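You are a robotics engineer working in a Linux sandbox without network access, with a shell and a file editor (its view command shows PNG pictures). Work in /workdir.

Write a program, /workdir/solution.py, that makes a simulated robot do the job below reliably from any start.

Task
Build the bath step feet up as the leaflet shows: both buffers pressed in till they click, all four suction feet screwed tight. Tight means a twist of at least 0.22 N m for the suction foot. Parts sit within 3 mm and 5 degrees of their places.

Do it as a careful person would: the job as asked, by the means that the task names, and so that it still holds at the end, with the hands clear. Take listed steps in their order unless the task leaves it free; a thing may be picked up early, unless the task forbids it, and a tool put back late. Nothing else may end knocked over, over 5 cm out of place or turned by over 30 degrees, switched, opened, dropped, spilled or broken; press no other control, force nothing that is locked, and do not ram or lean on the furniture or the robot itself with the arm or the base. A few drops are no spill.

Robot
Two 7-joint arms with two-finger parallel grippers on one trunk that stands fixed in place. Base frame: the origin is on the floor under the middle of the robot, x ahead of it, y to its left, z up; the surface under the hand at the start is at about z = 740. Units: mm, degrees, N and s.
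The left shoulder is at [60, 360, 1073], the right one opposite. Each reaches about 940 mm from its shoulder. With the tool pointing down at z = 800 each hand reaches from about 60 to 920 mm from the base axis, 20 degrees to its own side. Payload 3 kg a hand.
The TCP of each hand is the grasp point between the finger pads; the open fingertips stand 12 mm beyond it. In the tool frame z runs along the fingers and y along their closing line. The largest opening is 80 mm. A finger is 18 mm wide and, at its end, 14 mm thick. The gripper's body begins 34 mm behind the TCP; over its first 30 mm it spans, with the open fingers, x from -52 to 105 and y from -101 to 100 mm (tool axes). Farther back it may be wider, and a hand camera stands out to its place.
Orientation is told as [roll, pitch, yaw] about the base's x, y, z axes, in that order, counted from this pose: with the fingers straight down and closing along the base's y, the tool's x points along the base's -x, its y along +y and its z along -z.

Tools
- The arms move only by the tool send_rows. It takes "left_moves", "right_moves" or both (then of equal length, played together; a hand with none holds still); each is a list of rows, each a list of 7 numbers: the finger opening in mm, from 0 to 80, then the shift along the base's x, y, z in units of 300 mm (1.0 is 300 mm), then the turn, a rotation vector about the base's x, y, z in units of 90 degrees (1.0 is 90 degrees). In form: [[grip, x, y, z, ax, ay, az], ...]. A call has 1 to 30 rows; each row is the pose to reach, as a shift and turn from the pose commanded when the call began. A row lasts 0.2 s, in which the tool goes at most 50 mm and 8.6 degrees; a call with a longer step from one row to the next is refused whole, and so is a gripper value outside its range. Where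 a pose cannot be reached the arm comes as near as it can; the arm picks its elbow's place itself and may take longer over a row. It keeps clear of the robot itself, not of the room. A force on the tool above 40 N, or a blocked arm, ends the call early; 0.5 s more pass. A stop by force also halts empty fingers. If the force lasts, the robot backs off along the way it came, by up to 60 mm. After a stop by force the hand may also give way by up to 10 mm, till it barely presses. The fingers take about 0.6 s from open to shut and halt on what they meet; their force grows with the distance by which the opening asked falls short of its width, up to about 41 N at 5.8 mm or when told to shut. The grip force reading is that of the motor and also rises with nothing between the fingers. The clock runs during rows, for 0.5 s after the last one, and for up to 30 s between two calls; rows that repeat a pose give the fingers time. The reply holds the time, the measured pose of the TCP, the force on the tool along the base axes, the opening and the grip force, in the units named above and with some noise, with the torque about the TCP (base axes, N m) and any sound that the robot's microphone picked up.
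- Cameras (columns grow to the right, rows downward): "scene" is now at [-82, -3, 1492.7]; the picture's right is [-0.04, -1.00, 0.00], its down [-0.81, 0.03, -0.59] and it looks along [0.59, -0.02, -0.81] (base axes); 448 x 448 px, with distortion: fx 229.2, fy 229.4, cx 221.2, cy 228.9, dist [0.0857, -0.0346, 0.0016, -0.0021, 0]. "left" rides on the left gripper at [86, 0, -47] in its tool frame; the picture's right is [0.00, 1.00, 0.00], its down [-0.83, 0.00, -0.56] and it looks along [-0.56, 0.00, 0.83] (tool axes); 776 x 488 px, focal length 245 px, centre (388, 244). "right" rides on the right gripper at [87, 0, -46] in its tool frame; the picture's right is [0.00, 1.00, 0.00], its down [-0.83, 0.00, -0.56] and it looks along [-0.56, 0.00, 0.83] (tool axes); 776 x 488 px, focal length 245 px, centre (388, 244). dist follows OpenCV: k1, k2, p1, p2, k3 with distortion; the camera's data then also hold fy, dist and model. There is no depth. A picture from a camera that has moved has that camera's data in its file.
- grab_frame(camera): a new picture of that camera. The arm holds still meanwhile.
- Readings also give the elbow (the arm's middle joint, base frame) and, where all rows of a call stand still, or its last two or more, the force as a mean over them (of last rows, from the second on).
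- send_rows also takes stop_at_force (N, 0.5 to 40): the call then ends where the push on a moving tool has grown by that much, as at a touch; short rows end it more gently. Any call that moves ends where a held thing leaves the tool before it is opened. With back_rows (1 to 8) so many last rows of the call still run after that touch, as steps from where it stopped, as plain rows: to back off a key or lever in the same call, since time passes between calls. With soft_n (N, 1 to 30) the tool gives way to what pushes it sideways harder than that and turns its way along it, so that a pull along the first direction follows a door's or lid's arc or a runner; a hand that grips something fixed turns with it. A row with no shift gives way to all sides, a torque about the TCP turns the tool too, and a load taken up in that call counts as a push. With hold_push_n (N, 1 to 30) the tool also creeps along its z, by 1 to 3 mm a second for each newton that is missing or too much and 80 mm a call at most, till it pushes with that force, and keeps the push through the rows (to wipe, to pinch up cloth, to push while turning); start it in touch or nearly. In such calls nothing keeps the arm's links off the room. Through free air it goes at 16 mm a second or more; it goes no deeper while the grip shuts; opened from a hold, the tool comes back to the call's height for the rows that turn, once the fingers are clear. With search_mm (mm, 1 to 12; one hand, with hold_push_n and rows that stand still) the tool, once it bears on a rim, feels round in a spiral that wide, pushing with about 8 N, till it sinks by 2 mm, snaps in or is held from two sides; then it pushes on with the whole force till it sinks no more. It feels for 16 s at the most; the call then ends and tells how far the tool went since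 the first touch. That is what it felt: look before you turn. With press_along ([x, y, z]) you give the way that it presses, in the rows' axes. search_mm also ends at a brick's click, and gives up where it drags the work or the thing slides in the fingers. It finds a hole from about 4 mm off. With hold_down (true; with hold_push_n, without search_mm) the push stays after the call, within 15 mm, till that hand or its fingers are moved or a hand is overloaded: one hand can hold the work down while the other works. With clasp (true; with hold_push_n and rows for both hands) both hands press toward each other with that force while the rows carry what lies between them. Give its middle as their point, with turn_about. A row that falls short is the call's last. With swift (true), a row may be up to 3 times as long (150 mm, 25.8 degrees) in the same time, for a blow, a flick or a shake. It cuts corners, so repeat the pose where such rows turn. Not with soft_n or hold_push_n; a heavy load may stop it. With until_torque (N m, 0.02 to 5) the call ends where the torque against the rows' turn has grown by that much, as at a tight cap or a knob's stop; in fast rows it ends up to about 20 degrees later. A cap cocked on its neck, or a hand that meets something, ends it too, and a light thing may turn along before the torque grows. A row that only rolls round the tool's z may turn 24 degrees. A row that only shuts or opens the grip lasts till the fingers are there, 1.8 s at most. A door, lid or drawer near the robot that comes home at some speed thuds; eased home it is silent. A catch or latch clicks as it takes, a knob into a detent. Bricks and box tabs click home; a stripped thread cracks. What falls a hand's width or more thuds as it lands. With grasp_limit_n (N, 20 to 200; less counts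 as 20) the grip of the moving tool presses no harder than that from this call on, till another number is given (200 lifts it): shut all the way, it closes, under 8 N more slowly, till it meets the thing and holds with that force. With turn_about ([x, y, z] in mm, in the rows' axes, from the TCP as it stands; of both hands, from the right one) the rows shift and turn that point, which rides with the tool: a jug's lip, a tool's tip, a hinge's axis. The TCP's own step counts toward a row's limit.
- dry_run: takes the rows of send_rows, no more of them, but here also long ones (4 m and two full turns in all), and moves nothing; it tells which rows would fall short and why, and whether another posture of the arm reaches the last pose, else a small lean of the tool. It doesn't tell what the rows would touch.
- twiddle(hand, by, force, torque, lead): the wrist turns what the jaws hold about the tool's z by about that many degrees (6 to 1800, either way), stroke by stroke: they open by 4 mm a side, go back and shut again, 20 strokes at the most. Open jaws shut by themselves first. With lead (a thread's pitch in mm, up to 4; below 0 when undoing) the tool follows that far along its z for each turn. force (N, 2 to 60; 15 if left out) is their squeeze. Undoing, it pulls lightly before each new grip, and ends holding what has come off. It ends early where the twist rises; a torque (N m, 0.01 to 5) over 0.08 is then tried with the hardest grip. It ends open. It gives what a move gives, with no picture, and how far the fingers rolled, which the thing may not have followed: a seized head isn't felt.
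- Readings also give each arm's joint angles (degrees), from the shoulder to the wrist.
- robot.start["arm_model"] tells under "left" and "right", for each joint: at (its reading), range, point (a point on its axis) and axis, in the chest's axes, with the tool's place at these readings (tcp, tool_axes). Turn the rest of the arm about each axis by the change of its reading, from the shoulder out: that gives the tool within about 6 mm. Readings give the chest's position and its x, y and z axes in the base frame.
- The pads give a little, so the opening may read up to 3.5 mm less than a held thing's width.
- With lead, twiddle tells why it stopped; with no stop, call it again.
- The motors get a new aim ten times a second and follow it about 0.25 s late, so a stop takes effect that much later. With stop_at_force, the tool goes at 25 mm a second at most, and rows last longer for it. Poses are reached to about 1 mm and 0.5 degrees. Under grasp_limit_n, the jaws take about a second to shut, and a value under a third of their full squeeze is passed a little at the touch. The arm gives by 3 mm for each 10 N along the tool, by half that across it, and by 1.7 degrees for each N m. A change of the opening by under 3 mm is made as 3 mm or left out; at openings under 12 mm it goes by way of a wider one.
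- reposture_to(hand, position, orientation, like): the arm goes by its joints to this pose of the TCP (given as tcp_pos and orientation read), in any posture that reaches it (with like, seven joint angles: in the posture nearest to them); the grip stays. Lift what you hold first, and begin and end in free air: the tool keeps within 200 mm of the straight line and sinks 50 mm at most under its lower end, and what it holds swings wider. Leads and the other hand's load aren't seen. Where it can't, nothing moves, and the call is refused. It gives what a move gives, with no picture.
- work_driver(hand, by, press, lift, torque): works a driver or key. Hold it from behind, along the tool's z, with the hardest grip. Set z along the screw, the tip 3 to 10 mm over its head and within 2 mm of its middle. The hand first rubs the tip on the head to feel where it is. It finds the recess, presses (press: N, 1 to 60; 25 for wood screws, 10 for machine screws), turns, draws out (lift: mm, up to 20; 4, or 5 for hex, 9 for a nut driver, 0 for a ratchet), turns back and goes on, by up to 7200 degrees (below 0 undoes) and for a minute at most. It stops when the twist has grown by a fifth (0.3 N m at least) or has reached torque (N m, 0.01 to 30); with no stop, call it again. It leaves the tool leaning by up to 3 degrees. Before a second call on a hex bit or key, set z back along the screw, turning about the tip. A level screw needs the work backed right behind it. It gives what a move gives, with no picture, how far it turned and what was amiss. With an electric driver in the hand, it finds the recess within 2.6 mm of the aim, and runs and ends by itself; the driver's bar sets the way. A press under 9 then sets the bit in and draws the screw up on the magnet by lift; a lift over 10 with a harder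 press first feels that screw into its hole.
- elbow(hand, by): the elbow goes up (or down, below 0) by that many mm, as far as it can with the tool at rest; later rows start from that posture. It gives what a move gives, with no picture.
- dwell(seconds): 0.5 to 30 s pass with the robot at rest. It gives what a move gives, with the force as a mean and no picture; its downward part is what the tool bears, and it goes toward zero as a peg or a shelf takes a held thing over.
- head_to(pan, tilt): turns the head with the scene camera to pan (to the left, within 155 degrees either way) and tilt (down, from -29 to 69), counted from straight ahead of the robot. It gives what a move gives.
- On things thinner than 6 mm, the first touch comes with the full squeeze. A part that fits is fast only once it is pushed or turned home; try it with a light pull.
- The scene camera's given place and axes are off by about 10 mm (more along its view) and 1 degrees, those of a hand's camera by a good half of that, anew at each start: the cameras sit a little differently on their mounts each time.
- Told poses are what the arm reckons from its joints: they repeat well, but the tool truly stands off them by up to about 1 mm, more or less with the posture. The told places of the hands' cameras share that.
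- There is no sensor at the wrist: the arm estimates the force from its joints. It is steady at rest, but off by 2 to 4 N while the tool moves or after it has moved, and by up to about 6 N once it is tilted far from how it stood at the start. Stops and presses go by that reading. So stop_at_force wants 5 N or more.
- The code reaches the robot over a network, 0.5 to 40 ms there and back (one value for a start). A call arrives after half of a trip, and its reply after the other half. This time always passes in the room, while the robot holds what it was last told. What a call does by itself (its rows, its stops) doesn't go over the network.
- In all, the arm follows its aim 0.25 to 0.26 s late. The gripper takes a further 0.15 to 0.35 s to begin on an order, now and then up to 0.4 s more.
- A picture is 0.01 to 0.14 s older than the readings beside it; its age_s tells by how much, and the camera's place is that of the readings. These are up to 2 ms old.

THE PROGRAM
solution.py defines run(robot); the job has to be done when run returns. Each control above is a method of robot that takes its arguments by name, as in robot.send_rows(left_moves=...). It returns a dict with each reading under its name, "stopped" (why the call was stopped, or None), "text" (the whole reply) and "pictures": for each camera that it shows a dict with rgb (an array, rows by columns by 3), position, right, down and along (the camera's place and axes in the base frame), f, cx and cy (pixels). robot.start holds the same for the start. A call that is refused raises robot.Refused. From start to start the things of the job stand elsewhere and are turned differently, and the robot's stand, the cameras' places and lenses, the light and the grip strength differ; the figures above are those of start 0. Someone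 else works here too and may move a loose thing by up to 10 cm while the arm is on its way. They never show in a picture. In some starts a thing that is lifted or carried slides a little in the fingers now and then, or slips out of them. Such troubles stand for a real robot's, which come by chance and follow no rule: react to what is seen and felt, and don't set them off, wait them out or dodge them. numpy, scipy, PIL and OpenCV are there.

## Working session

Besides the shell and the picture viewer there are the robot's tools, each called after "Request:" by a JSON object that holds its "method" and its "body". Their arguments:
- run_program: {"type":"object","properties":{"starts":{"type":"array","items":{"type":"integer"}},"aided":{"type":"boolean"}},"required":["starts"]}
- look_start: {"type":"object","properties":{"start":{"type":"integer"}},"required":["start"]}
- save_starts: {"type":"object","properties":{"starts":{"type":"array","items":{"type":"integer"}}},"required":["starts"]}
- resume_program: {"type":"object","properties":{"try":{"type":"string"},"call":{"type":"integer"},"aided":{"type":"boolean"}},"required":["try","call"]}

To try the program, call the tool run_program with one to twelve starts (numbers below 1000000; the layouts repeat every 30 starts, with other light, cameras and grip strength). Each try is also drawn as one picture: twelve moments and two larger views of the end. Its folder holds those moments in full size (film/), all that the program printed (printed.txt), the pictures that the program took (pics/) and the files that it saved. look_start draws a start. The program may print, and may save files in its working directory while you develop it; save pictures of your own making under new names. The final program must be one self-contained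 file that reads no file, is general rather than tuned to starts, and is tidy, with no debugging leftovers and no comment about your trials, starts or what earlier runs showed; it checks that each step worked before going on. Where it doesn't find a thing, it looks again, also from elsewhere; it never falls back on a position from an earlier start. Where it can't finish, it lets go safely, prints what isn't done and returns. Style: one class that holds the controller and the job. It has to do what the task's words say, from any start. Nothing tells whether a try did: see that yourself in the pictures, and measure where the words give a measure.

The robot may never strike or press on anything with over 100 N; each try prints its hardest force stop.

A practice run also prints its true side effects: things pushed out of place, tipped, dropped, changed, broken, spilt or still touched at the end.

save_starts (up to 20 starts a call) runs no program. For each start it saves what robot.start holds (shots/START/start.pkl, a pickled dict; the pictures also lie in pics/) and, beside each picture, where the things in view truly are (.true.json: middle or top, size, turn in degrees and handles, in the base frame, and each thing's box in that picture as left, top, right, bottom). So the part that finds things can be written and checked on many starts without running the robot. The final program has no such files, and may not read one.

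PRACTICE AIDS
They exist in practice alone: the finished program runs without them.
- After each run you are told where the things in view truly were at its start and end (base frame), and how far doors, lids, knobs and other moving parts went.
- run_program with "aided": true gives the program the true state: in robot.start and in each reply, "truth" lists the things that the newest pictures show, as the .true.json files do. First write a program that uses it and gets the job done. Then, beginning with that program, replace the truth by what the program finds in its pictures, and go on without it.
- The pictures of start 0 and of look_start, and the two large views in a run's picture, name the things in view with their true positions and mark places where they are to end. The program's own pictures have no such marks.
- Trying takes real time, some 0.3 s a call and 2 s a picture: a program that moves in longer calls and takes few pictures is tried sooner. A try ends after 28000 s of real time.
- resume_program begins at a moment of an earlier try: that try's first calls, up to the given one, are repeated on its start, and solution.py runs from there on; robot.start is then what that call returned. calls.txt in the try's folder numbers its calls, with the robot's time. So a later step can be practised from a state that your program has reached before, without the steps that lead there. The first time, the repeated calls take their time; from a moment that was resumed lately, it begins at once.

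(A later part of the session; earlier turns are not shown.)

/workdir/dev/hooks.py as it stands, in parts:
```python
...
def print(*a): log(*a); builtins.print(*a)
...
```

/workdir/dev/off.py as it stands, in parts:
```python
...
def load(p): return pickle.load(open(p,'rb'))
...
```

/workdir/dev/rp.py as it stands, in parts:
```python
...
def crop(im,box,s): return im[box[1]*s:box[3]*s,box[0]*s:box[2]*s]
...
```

Request:
{"method": "run_program", "body": {"starts": [20,21,22,23,24,25,26,27,28,29], "aided": false}}

```text
start 20: the program ran to its end; ended at 884 s after 593 calls; force stops 2, the hardest at 40 N; side effects: none; picture: runs/026_start20/film.png
truly, at the start (base frame, mm): leg tube middle [480.0, 160.0, 777.0], turned -90.0 degrees; spacer middle [630.0, 160.0, 764.0], turned -90.0 degrees; leg tube middle [480.0, 225.0, 777.0], turned -90.0 degrees; spacer middle [630.0, 225.0, 764.0], turned -90.0 degrees; leg tube middle [550.0, 160.0, 777.0], turned -90.0 degrees; spacer middle [700.0, 160.0, 764.0], turned -90.0 degrees; leg tube middle [550.0, 225.0, 777.0], turned -90.0 degrees; spacer middle [700.0, 225.0, 764.0], turned -90.0 degrees; long brace middle [595.0, 353.0, 766.0], turned 0.0 degrees; cross brace middle [650.0, -377.0, 766.0], turned 0.0 degrees; long brace middle [595.0, 287.0, 766.0], turned 0.0 degrees; cross brace middle [650.0, -443.0, 766.0], turned 0.0 degrees; suction foot middle [480.0, -250.0, 769.0], turned -90.0 degrees; suction foot middle [480.0, -335.0, 769.0], turned -90.0 degrees; suction foot middle [570.0, -250.0, 769.0], turned -90.0 degrees; suction foot middle [480.0, -420.0, 769.0], turned -90.0 degrees
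truly, at the end (base frame, mm): leg tube middle [629.0, -159.0, 791.0], turned -60.0 degrees; spacer middle [628.0, 71.0, 844.0], turned -14.0 degrees; leg tube middle [493.0, -159.0, 791.0], turned -135.0 degrees; spacer middle [493.0, -159.0, 844.0], turned -134.0 degrees; spacer middle [493.0, 70.0, 844.0], turned -89.0 degrees; leg tube middle [492.0, 71.0, 791.0], turned -135.0 degrees; spacer middle [628.0, -160.0, 844.0], turned -59.0 degrees; long brace middle [492.0, -45.0, 820.0], turned -90.0 degrees; cross brace middle [560.0, 71.0, 828.0], turned 0.0 degrees; long brace middle [629.0, -45.0, 820.0], turned -90.0 degrees; cross brace middle [561.0, -159.0, 828.0], turned 0.0 degrees; suction foot middle [629.0, -159.0, 873.0], turned -168.0 degrees; suction foot middle [492.0, 71.0, 873.0], turned -162.0 degrees; suction foot middle [493.0, -159.0, 873.0], turned 162.0 degrees; suction foot middle [628.0, 71.0, 873.0], turned -166.0 degrees; stacking buffer middle [560.0, 1.0, 766.0], turned -90.0 degrees
Trying again: the leg tube is no longer where it was.

start 21: the program ran to its end; ended at 894 s after 599 calls; force stops 1, the hardest at 40 N; side effects: none; picture: runs/026_start21/film.png
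truly, at the start (base frame, mm): leg tube middle [480.0, 160.0, 777.0], turned -90.0 degrees; spacer middle [630.0, 160.0, 764.0], turned -90.0 degrees; leg tube middle [480.0, 225.0, 777.0], turned -90.0 degrees; spacer middle [630.0, 225.0, 764.0], turned -90.0 degrees; leg tube middle [550.0, 160.0, 777.0], turned -90.0 degrees; spacer middle [700.0, 160.0, 764.0], turned -90.0 degrees; leg tube middle [550.0, 225.0, 777.0], turned -90.0 degrees; spacer middle [700.0, 225.0, 764.0], turned -90.0 degrees; long brace middle [595.0, 353.0, 766.0], turned 0.0 degrees; cross brace middle [650.0, -377.0, 766.0], turned 0.0 degrees; long brace middle [595.0, 287.0, 766.0], turned 0.0 degrees; cross brace middle [650.0, -443.0, 766.0], turned 0.0 degrees; suction foot middle [480.0, -250.0, 769.0], turned -90.0 degrees; suction foot middle [480.0, -335.0, 769.0], turned -90.0 degrees; suction foot middle [570.0, -250.0, 769.0], turned -90.0 degrees; suction foot middle [480.0, -420.0, 769.0], turned -90.0 degrees
truly, at the end (base frame, mm): leg tube middle [492.0, -159.0, 791.0], turned -135.0 degrees; spacer middle [629.0, 71.0, 844.0], turned -16.0 degrees; leg tube middle [628.0, -159.0, 791.0], turned -88.0 degrees; spacer middle [492.0, -159.0, 844.0], turned -135.0 degrees; spacer middle [492.0, 71.0, 844.0], turned -90.0 degrees; leg tube middle [492.0, 71.0, 791.0], turned -135.0 degrees; spacer middle [628.0, -160.0, 844.0], turned -60.0 degrees; long brace middle [493.0, -44.0, 820.0], turned -90.0 degrees; cross brace middle [561.0, 72.0, 828.0], turned 0.0 degrees; long brace middle [627.0, -44.0, 820.0], turned 90.0 degrees; cross brace middle [560.0, -158.0, 828.0], turned 0.0 degrees; suction foot middle [628.0, -159.0, 873.0], turned -164.0 degrees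; suction foot middle [492.0, 71.0, 873.0], turned -167.0 degrees; suction foot middle [492.0, -159.0, 873.0], turned 169.0 degrees; suction foot middle [628.0, 71.0, 873.0], turned -164.0 degrees; stacking buffer middle [560.0, 1.0, 766.0], turned -87.0 degrees
Trying again: the buffer is no longer where it was.

start 22: the program ran to its end; ended at 897 s after 590 calls; force stops 0; side effects: none; picture: runs/026_start22/film.png
truly, at the start (base frame, mm): leg tube middle [480.0, 160.0, 777.0], turned -90.0 degrees; spacer middle [630.0, 160.0, 764.0], turned -90.0 degrees; leg tube middle [480.0, 225.0, 777.0], turned -90.0 degrees; spacer middle [630.0, 225.0, 764.0], turned -90.0 degrees; leg tube middle [550.0, 160.0, 777.0], turned -90.0 degrees; spacer middle [700.0, 160.0, 764.0], turned -90.0 degrees; leg tube middle [550.0, 225.0, 777.0], turned -90.0 degrees; spacer middle [700.0, 225.0, 764.0], turned -90.0 degrees; long brace middle [595.0, 353.0, 766.0], turned 0.0 degrees; cross brace middle [650.0, -377.0, 766.0], turned 0.0 degrees; long brace middle [595.0, 287.0, 766.0], turned 0.0 degrees; cross brace middle [650.0, -443.0, 766.0], turned 0.0 degrees; suction foot middle [480.0, -250.0, 769.0], turned -90.0 degrees; suction foot middle [480.0, -335.0, 769.0], turned -90.0 degrees; suction foot middle [570.0, -250.0, 769.0], turned -90.0 degrees; suction foot middle [480.0, -420.0, 769.0], turned -90.0 degrees
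truly, at the end (base frame, mm): leg tube middle [493.0, 69.0, 791.0], turned -135.0 degrees; spacer middle [629.0, 69.0, 844.0], turned -15.0 degrees; spacer middle [493.0, -161.0, 844.0], turned -135.0 degrees; leg tube middle [629.0, -161.0, 791.0], turned -90.0 degrees; spacer middle [493.0, 69.0, 844.0], turned -90.0 degrees; leg tube middle [493.0, -161.0, 791.0], turned -135.0 degrees; spacer middle [629.0, -161.0, 844.0], turned -60.0 degrees; long brace middle [493.0, -45.0, 820.0], turned 90.0 degrees; cross brace middle [562.0, 69.0, 828.0], turned 0.0 degrees; long brace middle [628.0, -46.0, 820.0], turned -90.0 degrees; cross brace middle [561.0, -160.0, 828.0], turned 0.0 degrees; suction foot middle [628.0, -161.0, 873.0], turned -166.0 degrees; suction foot middle [493.0, 69.0, 873.0], turned -169.0 degrees; suction foot middle [492.0, -161.0, 873.0], turned 162.0 degrees; suction foot middle [629.0, 69.0, 873.0], turned -159.0 degrees; stacking buffer middle [561.0, -1.0, 766.0], turned -93.0 degrees

start 23: the program ran to its end; ended at 864 s after 580 calls; force stops 1, the hardest at 40 N; side effects: none; picture: runs/026_start23/film.png
truly, at the start (base frame, mm): leg tube middle [480.0, 160.0, 777.0], turned -90.0 degrees; spacer middle [630.0, 160.0, 764.0], turned -90.0 degrees; leg tube middle [480.0, 225.0, 777.0], turned -90.0 degrees; spacer middle [630.0, 225.0, 764.0], turned -90.0 degrees; leg tube middle [550.0, 160.0, 777.0], turned -90.0 degrees; spacer middle [700.0, 160.0, 764.0], turned -90.0 degrees; leg tube middle [550.0, 225.0, 777.0], turned -90.0 degrees; spacer middle [700.0, 225.0, 764.0], turned -90.0 degrees; long brace middle [595.0, 353.0, 766.0], turned 0.0 degrees; cross brace middle [650.0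, -377.0, 766.0], turned 0.0 degrees; long brace middle [595.0, 287.0, 766.0], turned 0.0 degrees; cross brace middle [650.0, -443.0, 766.0], turned 0.0 degrees; suction foot middle [480.0, -250.0, 769.0], turned -90.0 degrees; suction foot middle [480.0, -335.0, 769.0], turned -90.0 degrees; suction foot middle [570.0, -250.0, 769.0], turned -90.0 degrees; suction foot middle [480.0, -420.0, 769.0], turned -90.0 degrees
truly, at the end (base frame, mm): leg tube middle [629.0, -160.0, 791.0], turned -59.0 degrees; spacer middle [629.0, -160.0, 844.0], turned -16.0 degrees; leg tube middle [493.0, -160.0, 791.0], turned -135.0 degrees; spacer middle [494.0, -160.0, 844.0], turned -136.0 degrees; spacer middle [629.0, 70.0, 844.0], turned -105.0 degrees; leg tube middle [493.0, 70.0, 791.0], turned -135.0 degrees; spacer middle [493.0, 70.0, 844.0], turned -59.0 degrees; long brace middle [493.0, -45.0, 820.0], turned 90.0 degrees; cross brace middle [560.0, 70.0, 828.0], turned 1.0 degrees; long brace middle [629.0, -45.0, 820.0], turned -90.0 degrees; cross brace middle [561.0, -160.0, 828.0], turned 0.0 degrees; suction foot middle [629.0, -160.0, 873.0], turned -161.0 degrees; suction foot middle [492.0, 70.0, 873.0], turned -167.0 degrees; suction foot middle [493.0, -160.0, 873.0], turned 165.0 degrees; suction foot middle [628.0, 70.0, 873.0], turned -167.0 degrees; stacking buffer middle [561.0, 0.0, 766.0], turned -89.0 degrees

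start 24: the program ran to its end; ended at 893 s after 589 calls; force stops 2, the hardest at 40 N; side effects: none; picture: runs/026_start24/film.png
truly, at the start (base frame, mm): leg tube middle [480.0, 160.0, 777.0], turned -90.0 degrees; spacer middle [630.0, 160.0, 764.0], turned -90.0 degrees; leg tube middle [480.0, 225.0, 777.0], turned -90.0 degrees; spacer middle [630.0, 225.0, 764.0], turned -90.0 degrees; leg tube middle [550.0, 160.0, 777.0], turned -90.0 degrees; spacer middle [700.0, 160.0, 764.0], turned -90.0 degrees; leg tube middle [550.0, 225.0, 777.0], turned -90.0 degrees; spacer middle [700.0, 225.0, 764.0], turned -90.0 degrees; long brace middle [595.0, 353.0, 766.0], turned 0.0 degrees; cross brace middle [650.0, -377.0, 766.0], turned 0.0 degrees; long brace middle [595.0, 287.0, 766.0], turned 0.0 degrees; cross brace middle [650.0, -443.0, 766.0], turned 0.0 degrees; suction foot middle [480.0, -250.0, 769.0], turned -90.0 degrees; suction foot middle [480.0, -335.0, 769.0], turned -90.0 degrees; suction foot middle [570.0, -250.0, 769.0], turned -90.0 degrees; suction foot middle [480.0, -420.0, 769.0], turned -90.0 degrees
truly, at the end (base frame, mm): leg tube middle [629.0, -160.0, 791.0], turned -60.0 degrees; spacer middle [628.0, 70.0, 844.0], turned -14.0 degrees; leg tube middle [493.0, -161.0, 791.0], turned -135.0 degrees; spacer middle [493.0, -160.0, 844.0], turned -135.0 degrees; spacer middle [628.0, -160.0, 844.0], turned -92.0 degrees; leg tube middle [492.0, 70.0, 791.0], turned -135.0 degrees; long brace middle [492.0, -46.0, 820.0], turned -90.0 degrees; cross brace middle [560.0, 71.0, 828.0], turned 0.0 degrees; long brace middle [628.0, -45.0, 820.0], turned -90.0 degrees; cross brace middle [562.0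, -160.0, 828.0], turned 0.0 degrees; suction foot middle [629.0, -160.0, 873.0], turned -165.0 degrees; suction foot middle [492.0, 69.0, 873.0], turned -166.0 degrees; suction foot middle [493.0, -161.0, 873.0], turned 166.0 degrees; suction foot middle [628.0, 70.0, 873.0], turned -162.0 degrees; stacking buffer middle [560.0, 0.0, 766.0], turned -89.0 degrees; stacking buffer middle [561.0, -90.0, 766.0], turned -150.0 degrees
Trying again: the spacer is no longer where it was.

start 25: the program ran to its end; ended at 927 s after 606 calls; force stops 1, the hardest at 40 N; side effects: none; picture: runs/026_start25/film.png
truly, at the start (base frame, mm): leg tube middle [480.0, 160.0, 777.0], turned -90.0 degrees; spacer middle [630.0, 160.0, 764.0], turned -90.0 degrees; leg tube middle [480.0, 225.0, 777.0], turned -90.0 degrees; spacer middle [630.0, 225.0, 764.0], turned -90.0 degrees; leg tube middle [550.0, 160.0, 777.0], turned -90.0 degrees; spacer middle [700.0, 160.0, 764.0], turned -90.0 degrees; leg tube middle [550.0, 225.0, 777.0], turned -90.0 degrees; spacer middle [700.0, 225.0, 764.0], turned -90.0 degrees; long brace middle [595.0, 353.0, 766.0], turned 0.0 degrees; cross brace middle [650.0, -377.0, 766.0], turned 0.0 degrees; long brace middle [595.0, 287.0, 766.0], turned 0.0 degrees; cross brace middle [650.0, -443.0, 766.0], turned 0.0 degrees; suction foot middle [480.0, -250.0, 769.0], turned -90.0 degrees; suction foot middle [480.0, -335.0, 769.0], turned -90.0 degrees; suction foot middle [570.0, -250.0, 769.0], turned -90.0 degrees; suction foot middle [480.0, -420.0, 769.0], turned -90.0 degrees
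truly, at the end (base frame, mm): leg tube middle [629.0, -160.0, 791.0], turned -60.0 degrees; spacer middle [629.0, 70.0, 844.0], turned -15.0 degrees; leg tube middle [493.0, -160.0, 791.0], turned -135.0 degrees; spacer middle [493.0, -159.0, 844.0], turned -135.0 degrees; leg tube middle [493.0, 70.0, 791.0], turned -135.0 degrees; spacer middle [629.0, -160.0, 844.0], turned -60.0 degrees; long brace middle [494.0, -45.0, 820.0], turned -90.0 degrees; cross brace middle [562.0, 71.0, 828.0], turned 0.0 degrees; long brace middle [630.0, -44.0, 820.0], turned -90.0 degrees; cross brace middle [561.0, -159.0, 828.0], turned 0.0 degrees; suction foot middle [629.0, -160.0, 873.0], turned -169.0 degrees; suction foot middle [493.0, 70.0, 873.0], turned -166.0 degrees; suction foot middle [493.0, -160.0, 873.0], turned 162.0 degrees; suction foot middle [629.0, 70.0, 873.0], turned -162.0 degrees; stacking buffer middle [561.0, 0.0, 766.0], turned -90.0 degrees; stacking buffer middle [561.0, -90.0, 766.0], turned -149.0 degrees

start 26: the program ran to its end; ended at 905 s after 591 calls; force stops 0; side effects: none; picture: runs/026_start26/film.png
truly, at the start (base frame, mm): leg tube middle [480.0, 160.0, 777.0], turned -90.0 degrees; spacer middle [630.0, 160.0, 764.0], turned -90.0 degrees; leg tube middle [480.0, 225.0, 777.0], turned -90.0 degrees; spacer middle [630.0, 225.0, 764.0], turned -90.0 degrees; leg tube middle [550.0, 160.0, 777.0], turned -90.0 degrees; spacer middle [700.0, 160.0, 764.0], turned -90.0 degrees; leg tube middle [550.0, 225.0, 777.0], turned -90.0 degrees; spacer middle [700.0, 225.0, 764.0], turned -90.0 degrees; long brace middle [595.0, 353.0, 766.0], turned 0.0 degrees; cross brace middle [650.0, -377.0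, 766.0], turned 0.0 degrees; long brace middle [595.0, 287.0, 766.0], turned 0.0 degrees; cross brace middle [650.0, -443.0, 766.0], turned 0.0 degrees; suction foot middle [480.0, -250.0, 769.0], turned -90.0 degrees; suction foot middle [480.0, -335.0, 769.0], turned -90.0 degrees; suction foot middle [570.0, -250.0, 769.0], turned -90.0 degrees; suction foot middle [480.0, -420.0, 769.0], turned -90.0 degrees
truly, at the end (base frame, mm): spacer middle [629.0, 69.0, 844.0], turned -16.0 degrees; leg tube middle [493.0, 69.0, 791.0], turned -135.0 degrees; spacer middle [493.0, -160.0, 844.0], turned -136.0 degrees; leg tube middle [629.0, -161.0, 791.0], turned -90.0 degrees; spacer middle [493.0, 69.0, 844.0], turned -90.0 degrees; leg tube middle [493.0, -161.0, 791.0], turned -135.0 degrees; spacer middle [630.0, -161.0, 844.0], turned -60.0 degrees; long brace middle [493.0, -45.0, 820.0], turned 90.0 degrees; cross brace middle [561.0, 69.0, 828.0], turned 0.0 degrees; long brace middle [629.0, -45.0, 820.0], turned 90.0 degrees; cross brace middle [561.0, -161.0, 828.0], turned 0.0 degrees; suction foot middle [629.0, -160.0, 873.0], turned -171.0 degrees; suction foot middle [493.0, 69.0, 873.0], turned -160.0 degrees; suction foot middle [493.0, -161.0, 873.0], turned 158.0 degrees; suction foot middle [629.0, 70.0, 873.0], turned -160.0 degrees; stacking buffer middle [561.0, -1.0, 766.0], turned -90.0 degrees

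start 27: the program ran to its end; ended at 871 s after 584 calls; force stops 0; side effects: none; picture: runs/026_start27/film.png
truly, at the start (base frame, mm): leg tube middle [480.0, 160.0, 777.0], turned -90.0 degrees; spacer middle [630.0, 160.0, 764.0], turned -90.0 degrees; leg tube middle [480.0, 225.0, 777.0], turned -90.0 degrees; spacer middle [630.0, 225.0, 764.0], turned -90.0 degrees; leg tube middle [550.0, 160.0, 777.0], turned -90.0 degrees; spacer middle [700.0, 160.0, 764.0], turned -90.0 degrees; leg tube middle [550.0, 225.0, 777.0], turned -90.0 degrees; spacer middle [700.0, 225.0, 764.0], turned -90.0 degrees; long brace middle [595.0, 353.0, 766.0], turned 0.0 degrees; cross brace middle [650.0, -377.0, 766.0], turned 0.0 degrees; long brace middle [595.0, 287.0, 766.0], turned 0.0 degrees; cross brace middle [650.0, -443.0, 766.0], turned 0.0 degrees; suction foot middle [480.0, -250.0, 769.0], turned -90.0 degrees; suction foot middle [480.0, -335.0, 769.0], turned -90.0 degrees; suction foot middle [570.0, -250.0, 769.0], turned -90.0 degrees; suction foot middle [480.0, -420.0, 769.0], turned -90.0 degrees
truly, at the end (base frame, mm): leg tube middle [491.0, -160.0, 791.0], turned -135.0 degrees; spacer middle [627.0, 69.0, 844.0], turned -15.0 degrees; leg tube middle [627.0, -161.0, 791.0], turned -90.0 degrees; spacer middle [492.0, 69.0, 844.0], turned -90.0 degrees; leg tube middle [492.0, 70.0, 791.0], turned -135.0 degrees; spacer middle [627.0, -160.0, 844.0], turned -60.0 degrees; long brace middle [491.0, -46.0, 820.0], turned -90.0 degrees; cross brace middle [559.0, 70.0, 828.0], turned 0.0 degrees; long brace middle [627.0, -46.0, 820.0], turned -90.0 degrees; cross brace middle [560.0, -160.0, 828.0], turned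 0.0 degrees; suction foot middle [627.0, -161.0, 873.0], turned -163.0 degrees; suction foot middle [492.0, 70.0, 873.0], turned -167.0 degrees; suction foot middle [491.0, -160.0, 873.0], turned 166.0 degrees; suction foot middle [628.0, 69.0, 873.0], turned -167.0 degrees; stacking buffer middle [560.0, -1.0, 766.0], turned -91.0 degrees; stacking buffer middle [559.0, -91.0, 766.0], turned -151.0 degrees

start 28: the program ran to its end; ended at 907 s after 594 calls; force stops 0; side effects: none; picture: runs/026_start28/film.png
truly, at the start (base frame, mm): leg tube middle [480.0, 160.0, 777.0], turned -90.0 degrees; spacer middle [630.0, 160.0, 764.0], turned -90.0 degrees; leg tube middle [480.0, 225.0, 777.0], turned -90.0 degrees; spacer middle [630.0, 225.0, 764.0], turned -90.0 degrees; leg tube middle [550.0, 160.0, 777.0], turned -90.0 degrees; spacer middle [700.0, 160.0, 764.0], turned -90.0 degrees; leg tube middle [550.0, 225.0, 777.0], turned -90.0 degrees; spacer middle [700.0, 225.0, 764.0], turned -90.0 degrees; long brace middle [595.0, 353.0, 766.0], turned 0.0 degrees; cross brace middle [650.0, -377.0, 766.0], turned 0.0 degrees; long brace middle [595.0, 287.0, 766.0], turned 0.0 degrees; cross brace middle [650.0, -443.0, 766.0], turned 0.0 degrees; suction foot middle [480.0, -250.0, 769.0], turned -90.0 degrees; suction foot middle [480.0, -335.0, 769.0], turned -90.0 degrees; suction foot middle [570.0, -250.0, 769.0], turned -90.0 degrees; suction foot middle [480.0, -420.0, 769.0], turned -90.0 degrees
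truly, at the end (base frame, mm): leg tube middle [627.0, -161.0, 791.0], turned -60.0 degrees; spacer middle [628.0, 69.0, 844.0], turned -16.0 degrees; leg tube middle [491.0, -161.0, 791.0], turned -135.0 degrees; spacer middle [490.0, -161.0, 844.0], turned -135.0 degrees; spacer middle [492.0, 69.0, 844.0], turned -90.0 degrees; leg tube middle [491.0, 69.0, 791.0], turned -135.0 degrees; spacer middle [626.0, -161.0, 844.0], turned -60.0 degrees; long brace middle [492.0, -47.0, 820.0], turned 90.0 degrees; cross brace middle [560.0, 70.0, 828.0], turned 0.0 degrees; long brace middle [627.0, -45.0, 820.0], turned -90.0 degrees; cross brace middle [558.0, -160.0, 828.0], turned 0.0 degrees; suction foot middle [627.0, -161.0, 873.0], turned -179.0 degrees; suction foot middle [491.0, 69.0, 873.0], turned -167.0 degrees; suction foot middle [491.0, -161.0, 873.0], turned 162.0 degrees; suction foot middle [627.0, 69.0, 873.0], turned -168.0 degrees; stacking buffer middle [559.0, -1.0, 766.0], turned -90.0 degrees
Trying again: the long brace slipped out of the fingers.

start 29: the program ran to its end; ended at 900 s after 608 calls; force stops 0; side effects: none; picture: runs/026_start29/film.png
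truly, at the start (base frame, mm): leg tube middle [480.0, 160.0, 777.0], turned -90.0 degrees; spacer middle [630.0, 160.0, 764.0], turned -90.0 degrees; leg tube middle [480.0, 225.0, 777.0], turned -90.0 degrees; spacer middle [630.0, 225.0, 764.0], turned -90.0 degrees; leg tube middle [550.0, 160.0, 777.0], turned -90.0 degrees; spacer middle [700.0, 160.0, 764.0], turned -90.0 degrees; leg tube middle [550.0, 225.0, 777.0], turned -90.0 degrees; spacer middle [700.0, 225.0, 764.0], turned -90.0 degrees; long brace middle [595.0, 353.0, 766.0], turned 0.0 degrees; cross brace middle [650.0, -377.0, 766.0], turned 0.0 degrees; long brace middle [595.0, 287.0, 766.0], turned 0.0 degrees; cross brace middle [650.0, -443.0, 766.0], turned 0.0 degrees; suction foot middle [480.0, -250.0, 769.0], turned -90.0 degrees; suction foot middle [480.0, -335.0, 769.0], turned -90.0 degrees; suction foot middle [570.0, -250.0, 769.0], turned -90.0 degrees; suction foot middle [480.0, -420.0, 769.0], turned -90.0 degrees
truly, at the end (base frame, mm): leg tube middle [629.0, -159.0, 791.0], turned -60.0 degrees; spacer middle [629.0, 71.0, 844.0], turned -15.0 degrees; leg tube middle [493.0, -159.0, 791.0], turned -135.0 degrees; spacer middle [494.0, -159.0, 844.0], turned -135.0 degrees; spacer middle [494.0, 71.0, 844.0], turned -89.0 degrees; leg tube middle [493.0, 71.0, 791.0], turned -135.0 degrees; spacer middle [629.0, -160.0, 844.0], turned -60.0 degrees; long brace middle [494.0, -45.0, 820.0], turned -90.0 degrees; cross brace middle [561.0, 71.0, 828.0], turned 0.0 degrees; long brace middle [629.0, -45.0, 820.0], turned -90.0 degrees; cross brace middle [562.0, -160.0, 828.0], turned 0.0 degrees; suction foot middle [629.0, -159.0, 873.0], turned -168.0 degrees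; suction foot middle [493.0, 71.0, 873.0], turned -168.0 degrees; suction foot middle [493.0, -159.0, 873.0], turned 165.0 degrees; suction foot middle [629.0, 71.0, 873.0], turned -164.0 degrees; stacking buffer middle [561.0, 1.0, 766.0], turned -90.0 degrees
Trying again: the long brace slipped out of the fingers.
```

```bash
cd /workdir && cmp dev/main.py solution.py && echo same && ls runs/026_start20 && for s in 20 21 22 23 24 25 26 27 28 29; do echo "== $s"; cat runs/026_start$s/printed.txt; done; head -30 runs/026_start20/calls.txt | cut -c1-260; ls runs/026_start20/film
```

```text
same
calls.txt
film
film.png
pics
printed.txt
solution.py
== 20
Trying again: the leg tube is no longer where it was.
== 21
Trying again: the buffer is no longer where it was.
== 22
== 23
== 24
Trying again: the spacer is no longer where it was.
== 25
== 26
== 27
== 28
Trying again: the long brace slipped out of the fingers.
== 29
Trying again: the long brace slipped out of the fingers.
1 2.1 s send_rows
2 4.2 s send_rows
3 4.2 s grab_frame
4 9.4 s send_rows
5 9.4 s grab_frame
6 13.7 s send_rows
7 13.7 s grab_frame
8 18.6 s send_rows
9 18.6 s grab_frame
10 22.8 s send_rows
11 22.8 s grab_frame
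12 26.3 s send_rows
13 26.3 s grab_frame
14 32.8 s send_rows
15 32.8 s grab_frame
16 36.4 s send_rows
17 36.5 s grab_frame
18 40.1 s send_rows
19 40.1 s grab_frame
20 43.7 s send_rows
21 46.9 s send_rows
22 47.0 s grab_frame
23 51.2 s send_rows
24 51.3 s grab_frame
25 56.8 s send_rows
26 56.8 s grab_frame
27 61.7 s send_rows
28 61.7 s grab_frame
29 65.2 s send_rows
30 65.2 s grab_frame
00_0s.png
01_47s.png
02_81s.png
03_120s.png
04_151s.png
05_216s.png
06_270s.png
07_375s.png
08_468s.png
09_650s.png
10_762s.png
11_884s.png
```

View /workdir/runs/026_start28/film.png

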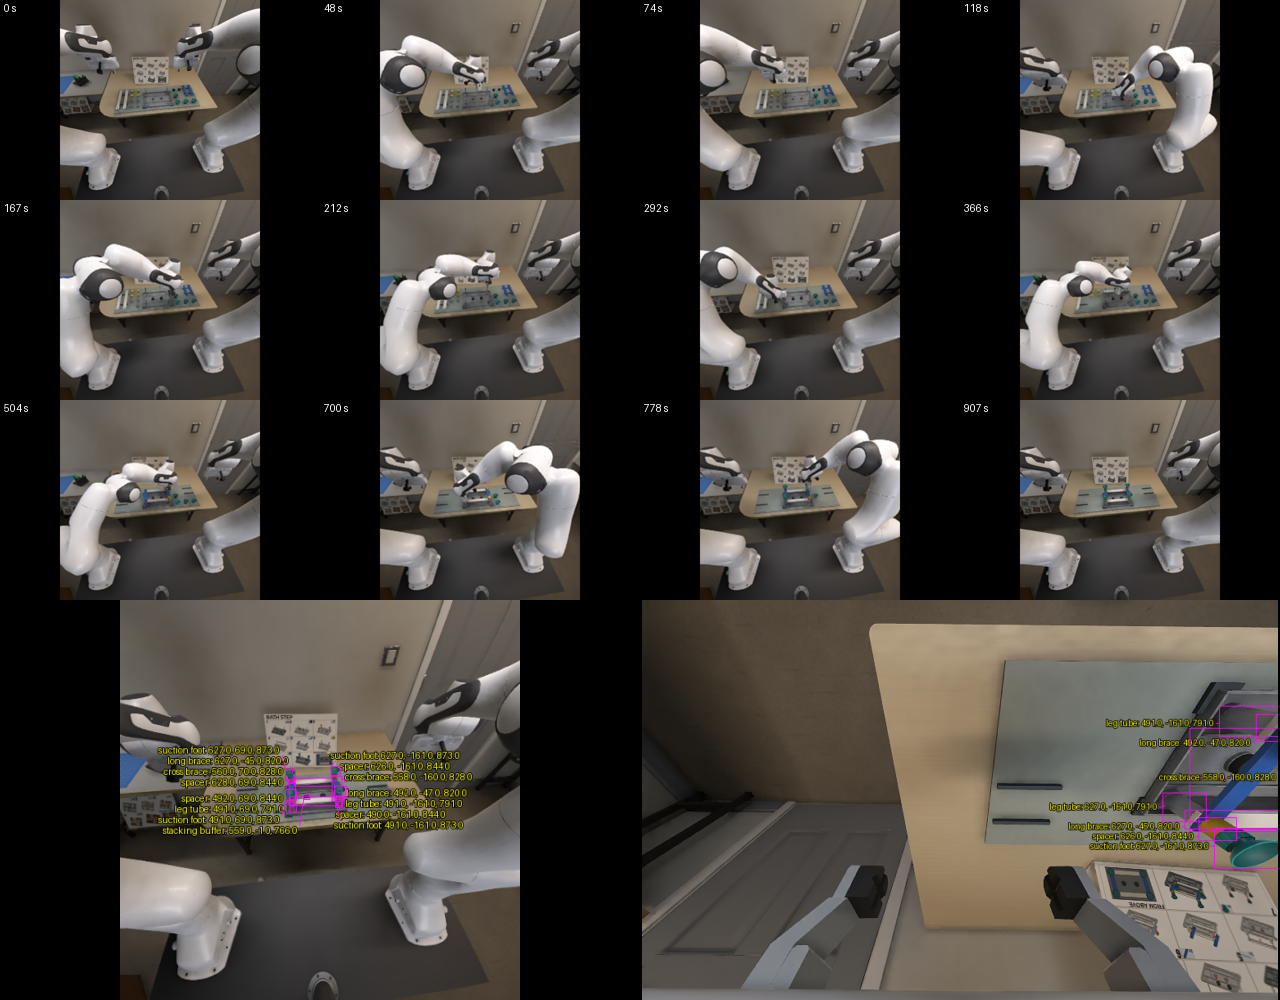

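```bash
cd /workdir && ls runs/026_start20/pics | tail -8; python - <<'E'
import glob
from PIL import Image, ImageDraw
W,H=620,390
for name,starts in (("a",range(20,26)),("b",range(26,30))):
    sheet=Image.new("RGB",(W*2,H*((len(starts)+1)//2)))
    for k,s in enumerate(starts):
        f=sorted(glob.glob(f"runs/026_start{s}/pics/*_right.png"))[-1]
        im=Image.open(f).convert("RGB").resize((W,H)); ImageDraw.Draw(im).text((5,5),f"{s} {f.split('/')[-1]}",fill=(255,255,0))
        sheet.paste(im,(W*(k%2),H*(k//2)))
    sheet.save(f"dev/end026_{name}.png")
E
```

```text
597_right.json
597_right.png
601_right.json
601_right.png
603_right.json
603_right.png
643_right.json
643_right.png
```

View /workdir/dev/end026_a.png

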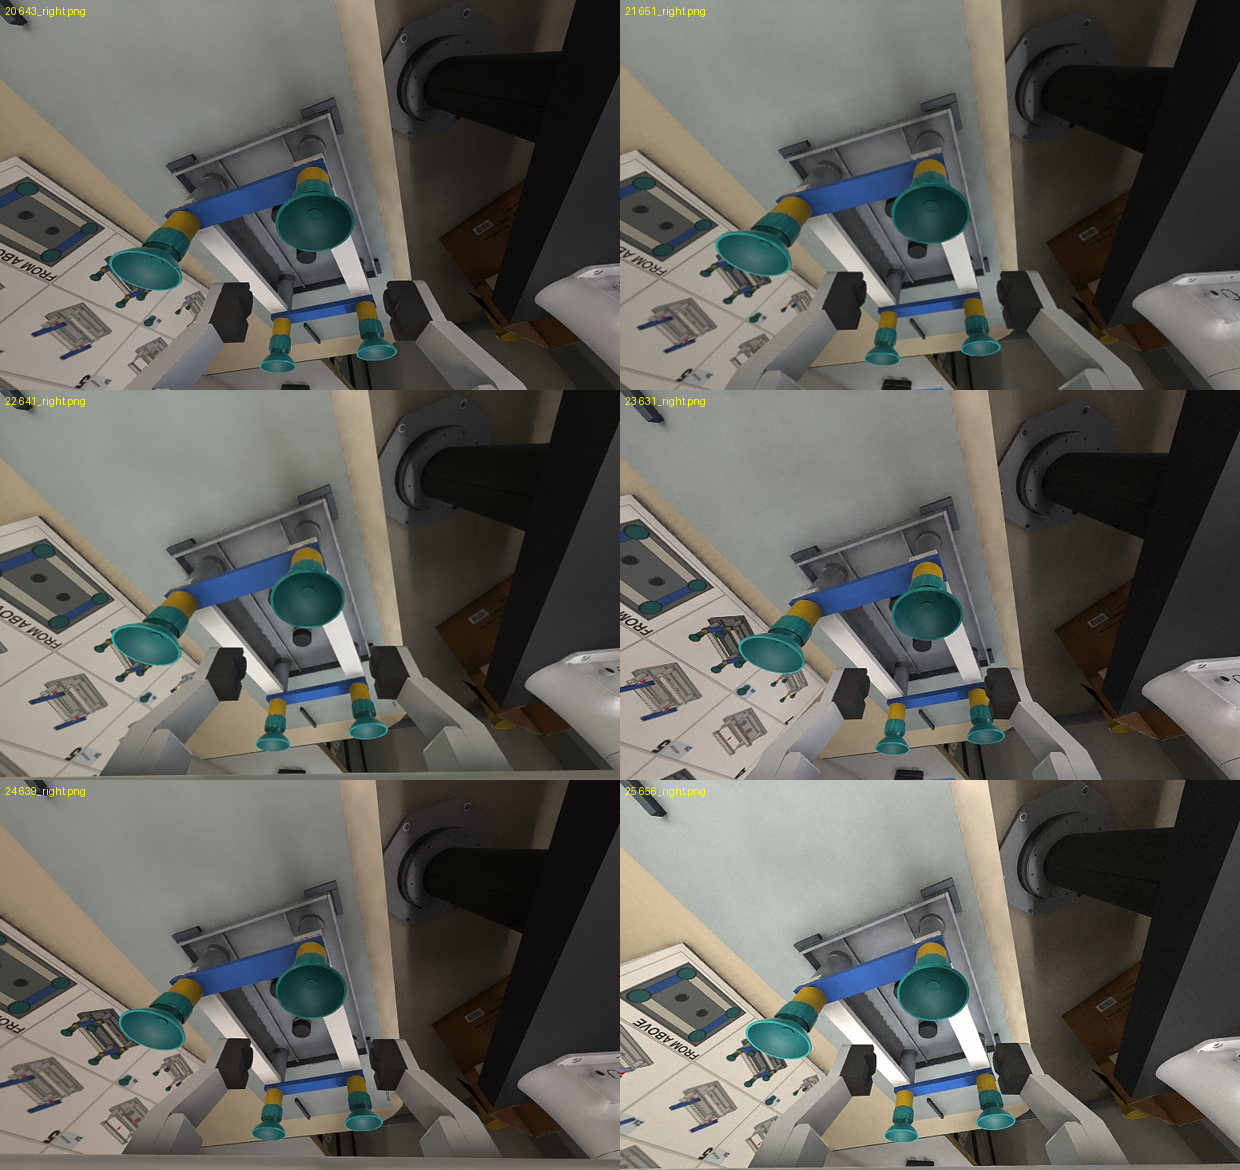

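View /workdir/dev/end026_b.png

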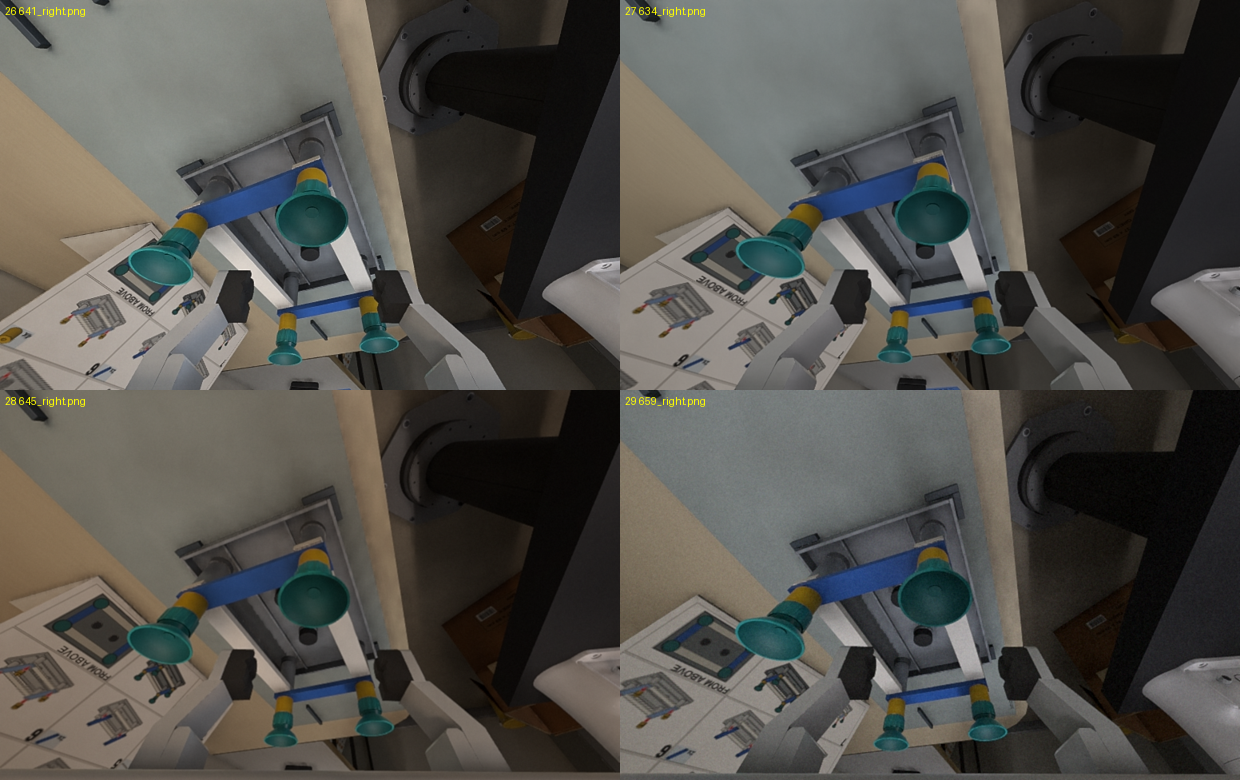

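```bash
cd /workdir && python - <<'E'
import glob, json, numpy as np
from PIL import Image, ImageDraw
T=300
sheet=Image.new("RGB",(T*5,T*2))
for k,s in enumerate(range(20,30)):
    best=None
    for f in sorted(glob.glob(f"runs/026_start{s}/pics/*_right.json"))[-16:]:
        d=json.load(open(f))
        if k==0 and best is None: print(list(d))
        p=np.array(d["position"]);R=np.array([d["right"],d["down"],d["along"]])
        q=R@(np.array([560,-45,770])-p)
        u=np.array([d["cx"],d["cy"]])+d["f"]*q[:2]/q[2]
        off=np.linalg.norm((p-[560,-45,0])[:2])
        if q[2]>0 and 60<u[0]<716 and 60<u[1]<428 and (best is None or off<best[0]): best=(off,f,u)
    off,f,u=best
    im=Image.open(f[:-4]+"png").convert("RGB").crop((int(u[0]-100),int(u[1]-100),int(u[0]+100),int(u[1]+100))).resize((T,T),Image.LANCZOS)
    ImageDraw.Draw(im).text((5,5),f"{s} {f.split('/')[-1]}",fill=(255,255,0)); sheet.paste(im,(T*(k%5),T*(k//5)))
sheet.save("dev/buf026.png")
E
grep -v -E "send_rows$|grab_frame$" runs/026_start28/calls.txt | head -20; ls runs/024_start15; grep -i -h "torque\|twist" runs/024_start15/*.txt | cut -c1-260 | tail -12
```

```text
['position', 'right', 'down', 'along', 'f', 'cx', 'cy', 'age_s']
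['position', 'right', 'down', 'along', 'f', 'cx', 'cy', 'age_s']
40 93.3 s dry_run
64 124.7 s dry_run
88 156.9 s dry_run
118 200.6 s dry_run
149 245.6 s dry_run
178 287.4 s dry_run
208 329.0 s dry_run
220 341.7 s dry_run
244 370.9 s dry_run
269 402.7 s dry_run
293 430.9 s dry_run
318 460.5 s dry_run
336 485.4 s dry_run
354 509.4 s dry_run
372 530.8 s dry_run
391 557.6 s dry_run
441 641.2 s dry_run
492 733.0 s reposture_to
494 734.6 s dry_run
546 824.8 s dry_run
calls.txt
film
film.png
log.txt
pics
printed.txt
solution.py
states.pkl
  #403 t592.3 screw_tight<drive_home r [629.0 69.5 889.4] [-0.1 -0.1 67.9] F[-3.2 -2.0 1.0] T[0.05 -0.32 -0.39] o47.4 stopped in row 4 (right hand): the torque grew by the amount asked
  #407 t596.9 screw_tight<drive_home r [629.1 70.2 889.4] [-0.1 -0.2 75.0] F[-3.5 -1.5 1.7] T[0.16 -0.37 -0.48] o47.7 stopped in row 4 (right hand): the torque grew by the amount asked
  #452 t672.8 screw_tight<drive_home r [492.4 69.7 889.2] [-0.1 0.0 60.2] F[-2.9 0.0 0.5] T[0.18 -0.08 -0.41] o47.7 stopped in row 5 (right hand): the torque grew by the amount asked
  #456 t677.2 screw_tight<drive_home r [492.4 69.6 889.3] [-0.1 -0.1 69.5] F[-1.6 0.0 0.9] T[0.03 -0.05 -0.51] o47.4 stopped in row 3 (right hand): the torque grew by the amount asked
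  #501 t752.5 screw_tight<drive_home r [629.9 -159.8 888.8] [0.5 0.1 65.2] F[-0.8 -0.3 0.7] T[-0.06 0.04 -0.35] o48.0 stopped in row 5 (right hand): the torque grew by the amount asked
  #505 t757.1 screw_tight<drive_home r [629.5 -159.8 889.5] [0.0 0.0 72.2] F[-1.0 -0.3 0.3] T[0.02 -0.28 -0.47] o47.4 stopped in row 3 (right hand): the torque grew by the amount asked
  #550 t834.8 screw_tight<drive_home r [493.4 -160.2 889.5] [0.0 0.0 61.0] F[-2.5 0.1 -0.7] T[-0.09 -0.12 -0.43] o47.4 stopped in row 5 (right hand): the torque grew by the amount asked
  #554 t839.6 screw_tight<drive_home r [493.4 -160.2 889.5] [-0.1 -0.1 69.3] F[-1.8 -1.9 -0.1] T[0.1 -0.49 -0.58] o47.4 stopped in row 3 (right hand): the torque grew by the amount asked
```

View /workdir/dev/buf026.png

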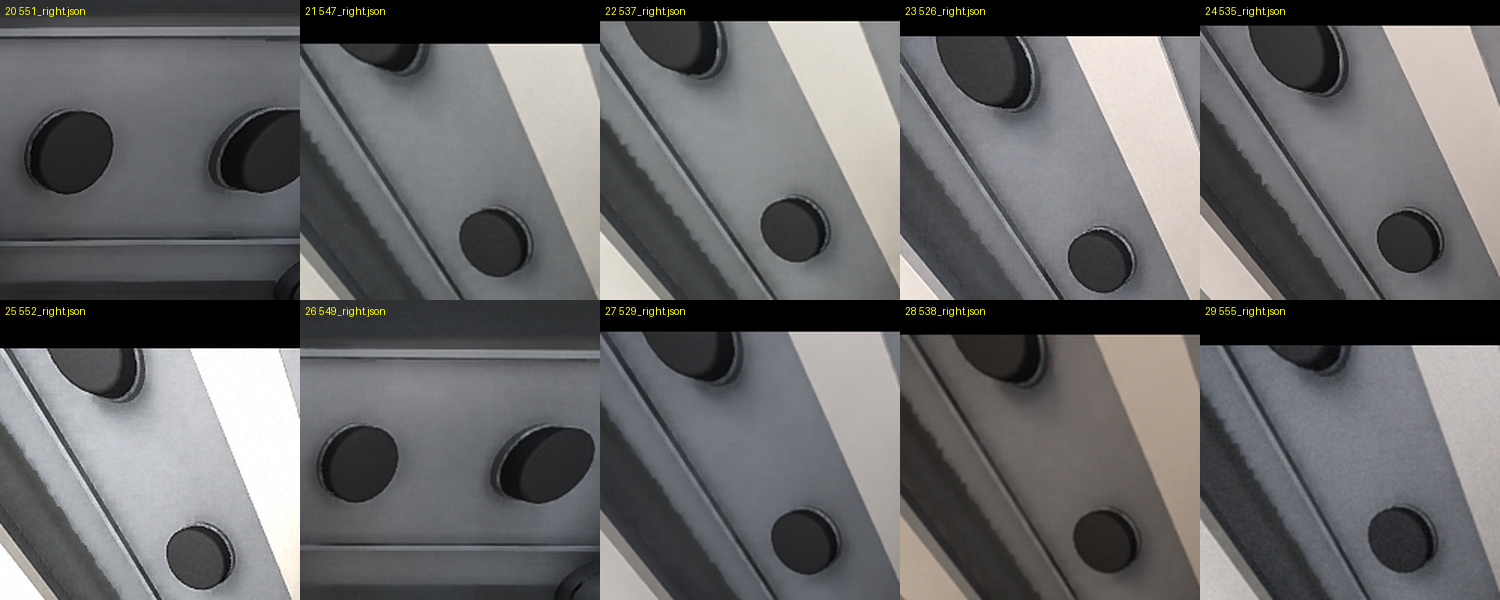

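```bash
cd /workdir && for s in 20 21 24 28 29; do echo "$s: $(grep dry_run runs/026_start$s/calls.txt | awk '{printf "%s ", $1}')"; ls runs/026_start$s/pics | grep png | sed 's/.png//;s/_left/L/;s/_right/R/' | tr '\n' ' '; echo; done; cat runs/026_start28/pics/$(ls runs/026_start28/pics | grep json | sed -n 30p)
```

```text
20: 40 66 93 125 156 186 193 223 247 272 296 321 339 357 375 394 444 495 545 
000L 000R 000_scene 003R 006R 008R 011R 013R 016R 019R 021R 024R 028L 030L 033L 035L 038L 041L 043L 046L 050R 054R 059R 061R 079R 082R 085R 090R 092R 110R 113L 117L 121L 124L 126L 147L 149L 153L 157L 159L 181L 184L 187L 191L 193L 214L 216L 220L 224L 227L 231L 234L 254L 256L 259L 264L 266L 271L 274L 279L 282L 285L 289L 291L 296L 299L 305L 308R 311R 315R 317R 323R 326R 331R 333R 336R 340R 343R 348R 351R 356R 359L 362L 367L 369L 376L 378L 381L 385L 388L 395L 397L 400L 404L 406L 414L 416L 419L 423L 425L 432L 436R 439R 443R 445R 486R 488R 491R 495R 498R 538R 542R 545R 549R 551R 591R 594R 597R 601R 603R 643R 
21: 40 64 71 98 129 161 191 222 246 274 301 326 344 362 380 399 451 501 551 
000L 000R 000_scene 003R 006R 008R 011R 013R 016R 019R 021R 024R 028L 030L 033L 035L 038L 041L 043L 046L 050R 054R 058R 061R 076R 078R 082R 086R 090R 095R 097R 115R 118L 122L 126L 129L 151L 153L 157L 161L 163L 187L 189L 192L 197L 199L 220L 222L 225L 229L 231L 253L 255L 258L 263L 265L 270L 273L 279L 281L 284L 288L 290L 296L 299L 302L 307L 311R 314R 318R 320R 325R 329R 332R 337R 339R 342R 347R 349R 354R 357R 362R 365L 369L 373L 375L 382L 384L 388L 392L 394L 401L 403L 406L 411L 413L 420L 422L 425L 429L 431L 439L 442R 445R 449R 451R 453R 494R 497R 500R 504R 506R 547R 549R 552R 556R 558R 599R 601R 604R 608R 610R 651R 
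24: 40 64 89 120 152 182 213 237 262 286 311 329 336 354 372 391 441 491 541 
000L 000R 000_scene 003R 006R 008R 011R 013R 016R 019R 021R 024R 028L 030L 033L 035L 038L 041L 043L 046L 050R 054R 058R 061R 076R 078R 082R 087R 089R 104R 107L 111L 115L 118L 140L 143L 146L 150L 153L 176L 178L 182L 186L 188L 209L 211L 214L 219L 221L 242L 245L 248L 252L 254L 259L 263L 268L 270L 273L 278L 280L 285L 288L 293L 297R 300R 304R 306R 311R 315R 320R 322R 325R 329R 331R 337R 340R 345R 348L 351L 356L 358L 365L 367L 370L 375L 378L 382L 384L 391L 393L 397L 401L 403L 410L 412L 415L 420L 422L 429L 432R 435R 439R 442R 483R 485R 488R 492R 494R 535R 537R 540R 544R 546R 587R 589R 592R 596R 598R 639R 
28: 40 64 88 118 149 178 208 220 244 269 293 318 336 354 372 391 441 494 546 
000L 000R 000_scene 003R 006R 008R 011R 013R 016R 019R 021R 024R 028L 030L 034L 036L 039L 042L 044L 047L 051R 055R 059R 062R 077R 079R 083R 088R 090R 104R 107L 111L 115L 118L 139L 141L 145L 149L 151L 174L 176L 180L 184L 186L 206L 208L 211L 216L 218L 238L 241L 244L 248L 253L 256L 261L 263L 268L 271L 277L 279L 282L 286L 288L 294L 297L 302L 305R 308R 313R 315R 320R 323R 328R 331R 334R 338R 340R 345R 348R 354R 357L 360L 364L 366L 374L 376L 379L 383L 385L 393L 395L 398L 402L 404L 411L 413L 417L 421L 423L 430L 433R 436R 441R 443R 484R 486R 489R 493R 495R 538R 541R 545R 549R 551R 594R 596R 599R 603R 605R 645R 
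29: 40 66 91 123 156 186 217 229 256 281 308 333 353 371 389 410 460 510 560 
000L 000R 000_scene 003R 006R 008R 011R 013R 016R 019R 021R 024R 028L 030L 033L 035L 038L 041L 043L 046L 050R 054R 058R 061R 078R 081R 084R 089R 091R 106R 110L 113L 118L 120L 144L 146L 150L 154L 156L 181L 183L 187L 191L 193L 214L 216L 219L 224L 226L 247L 250L 253L 257L 262L 265L 270L 272L 277L 280L 284L 289L 291L 294L 298L 301L 306L 309L 314L 317R 320R 325R 327R 332R 335R 338R 344R 346R 349R 353R 355R 361R 364R 369R 372L 375L 379L 382L 384L 391L 393L 396L 400L 402L 410L 412L 415L 419L 421L 429L 431L 434L 438L 440L 442L 449L 453R 456R 460R 462R 503R 505R 508R 512R 514R 555R 557R 560R 564R 566R 607R 609R 612R 616R 618R 659R 
{"position": [477.0, 23.3, 994.0], "right": [0.2674, 0.9636, 0.0041], "down": [0.7992, -0.2242, 0.5578], "along": [0.5383, -0.146, -0.83], "f": 244.6, "cx": 388.0, "cy": 244.0, "age_s": 0.035}
```

```bash
cd /workdir && python - <<'E'
from PIL import Image, ImageDraw
rows=[(28,["208_left","218_left","241_left"]),(29,["216_left","226_left","253_left"]),(20,["216_left","220_left","224_left"]),(21,["078_right","082_right","086_right"]),(24,["378_left","382_left","384_left"])]
rows=[(28,["241_left","244_left","248_left"]),(29,["250_left","253_left","257_left"]),(20,["216_left","220_left","224_left"]),(21,["078_right","082_right","086_right"]),(24,["367_left","370_left","375_left"])]
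W,H=466,293
sheet=Image.new("RGB",(W*3,H*5))
for r,(s,fs) in enumerate(rows):
    for c,f in enumerate(fs):
        im=Image.open(f"runs/026_start{s}/pics/{f}.png").convert("RGB").resize((W,H)); ImageDraw.Draw(im).text((5,5),f"{s} {f}",fill=(255,0,0)); sheet.paste(im,(W*c,H*r))
sheet.save("dev/retry026.png")
E
sed -n 205,224p runs/026_start28/calls.txt | tr '\n' ';'
```

```text
205 323.9 s grab_frame;206 327.6 s send_rows;207 327.6 s grab_frame;208 329.0 s dry_run;209 331.1 s send_rows;210 331.1 s grab_frame;211 332.0 s send_rows;212 334.1 s send_rows;213 335.8 s send_rows;214 335.8 s grab_frame;215 337.1 s send_rows;216 338.2 s send_rows;217 339.0 s send_rows;218 340.5 s send_rows;219 340.6 s grab_frame;220 341.7 s dry_run;221 343.9 s send_rows;222 343.9 s grab_frame;223 344.8 s send_rows;224 346.9 s send_rows;
```

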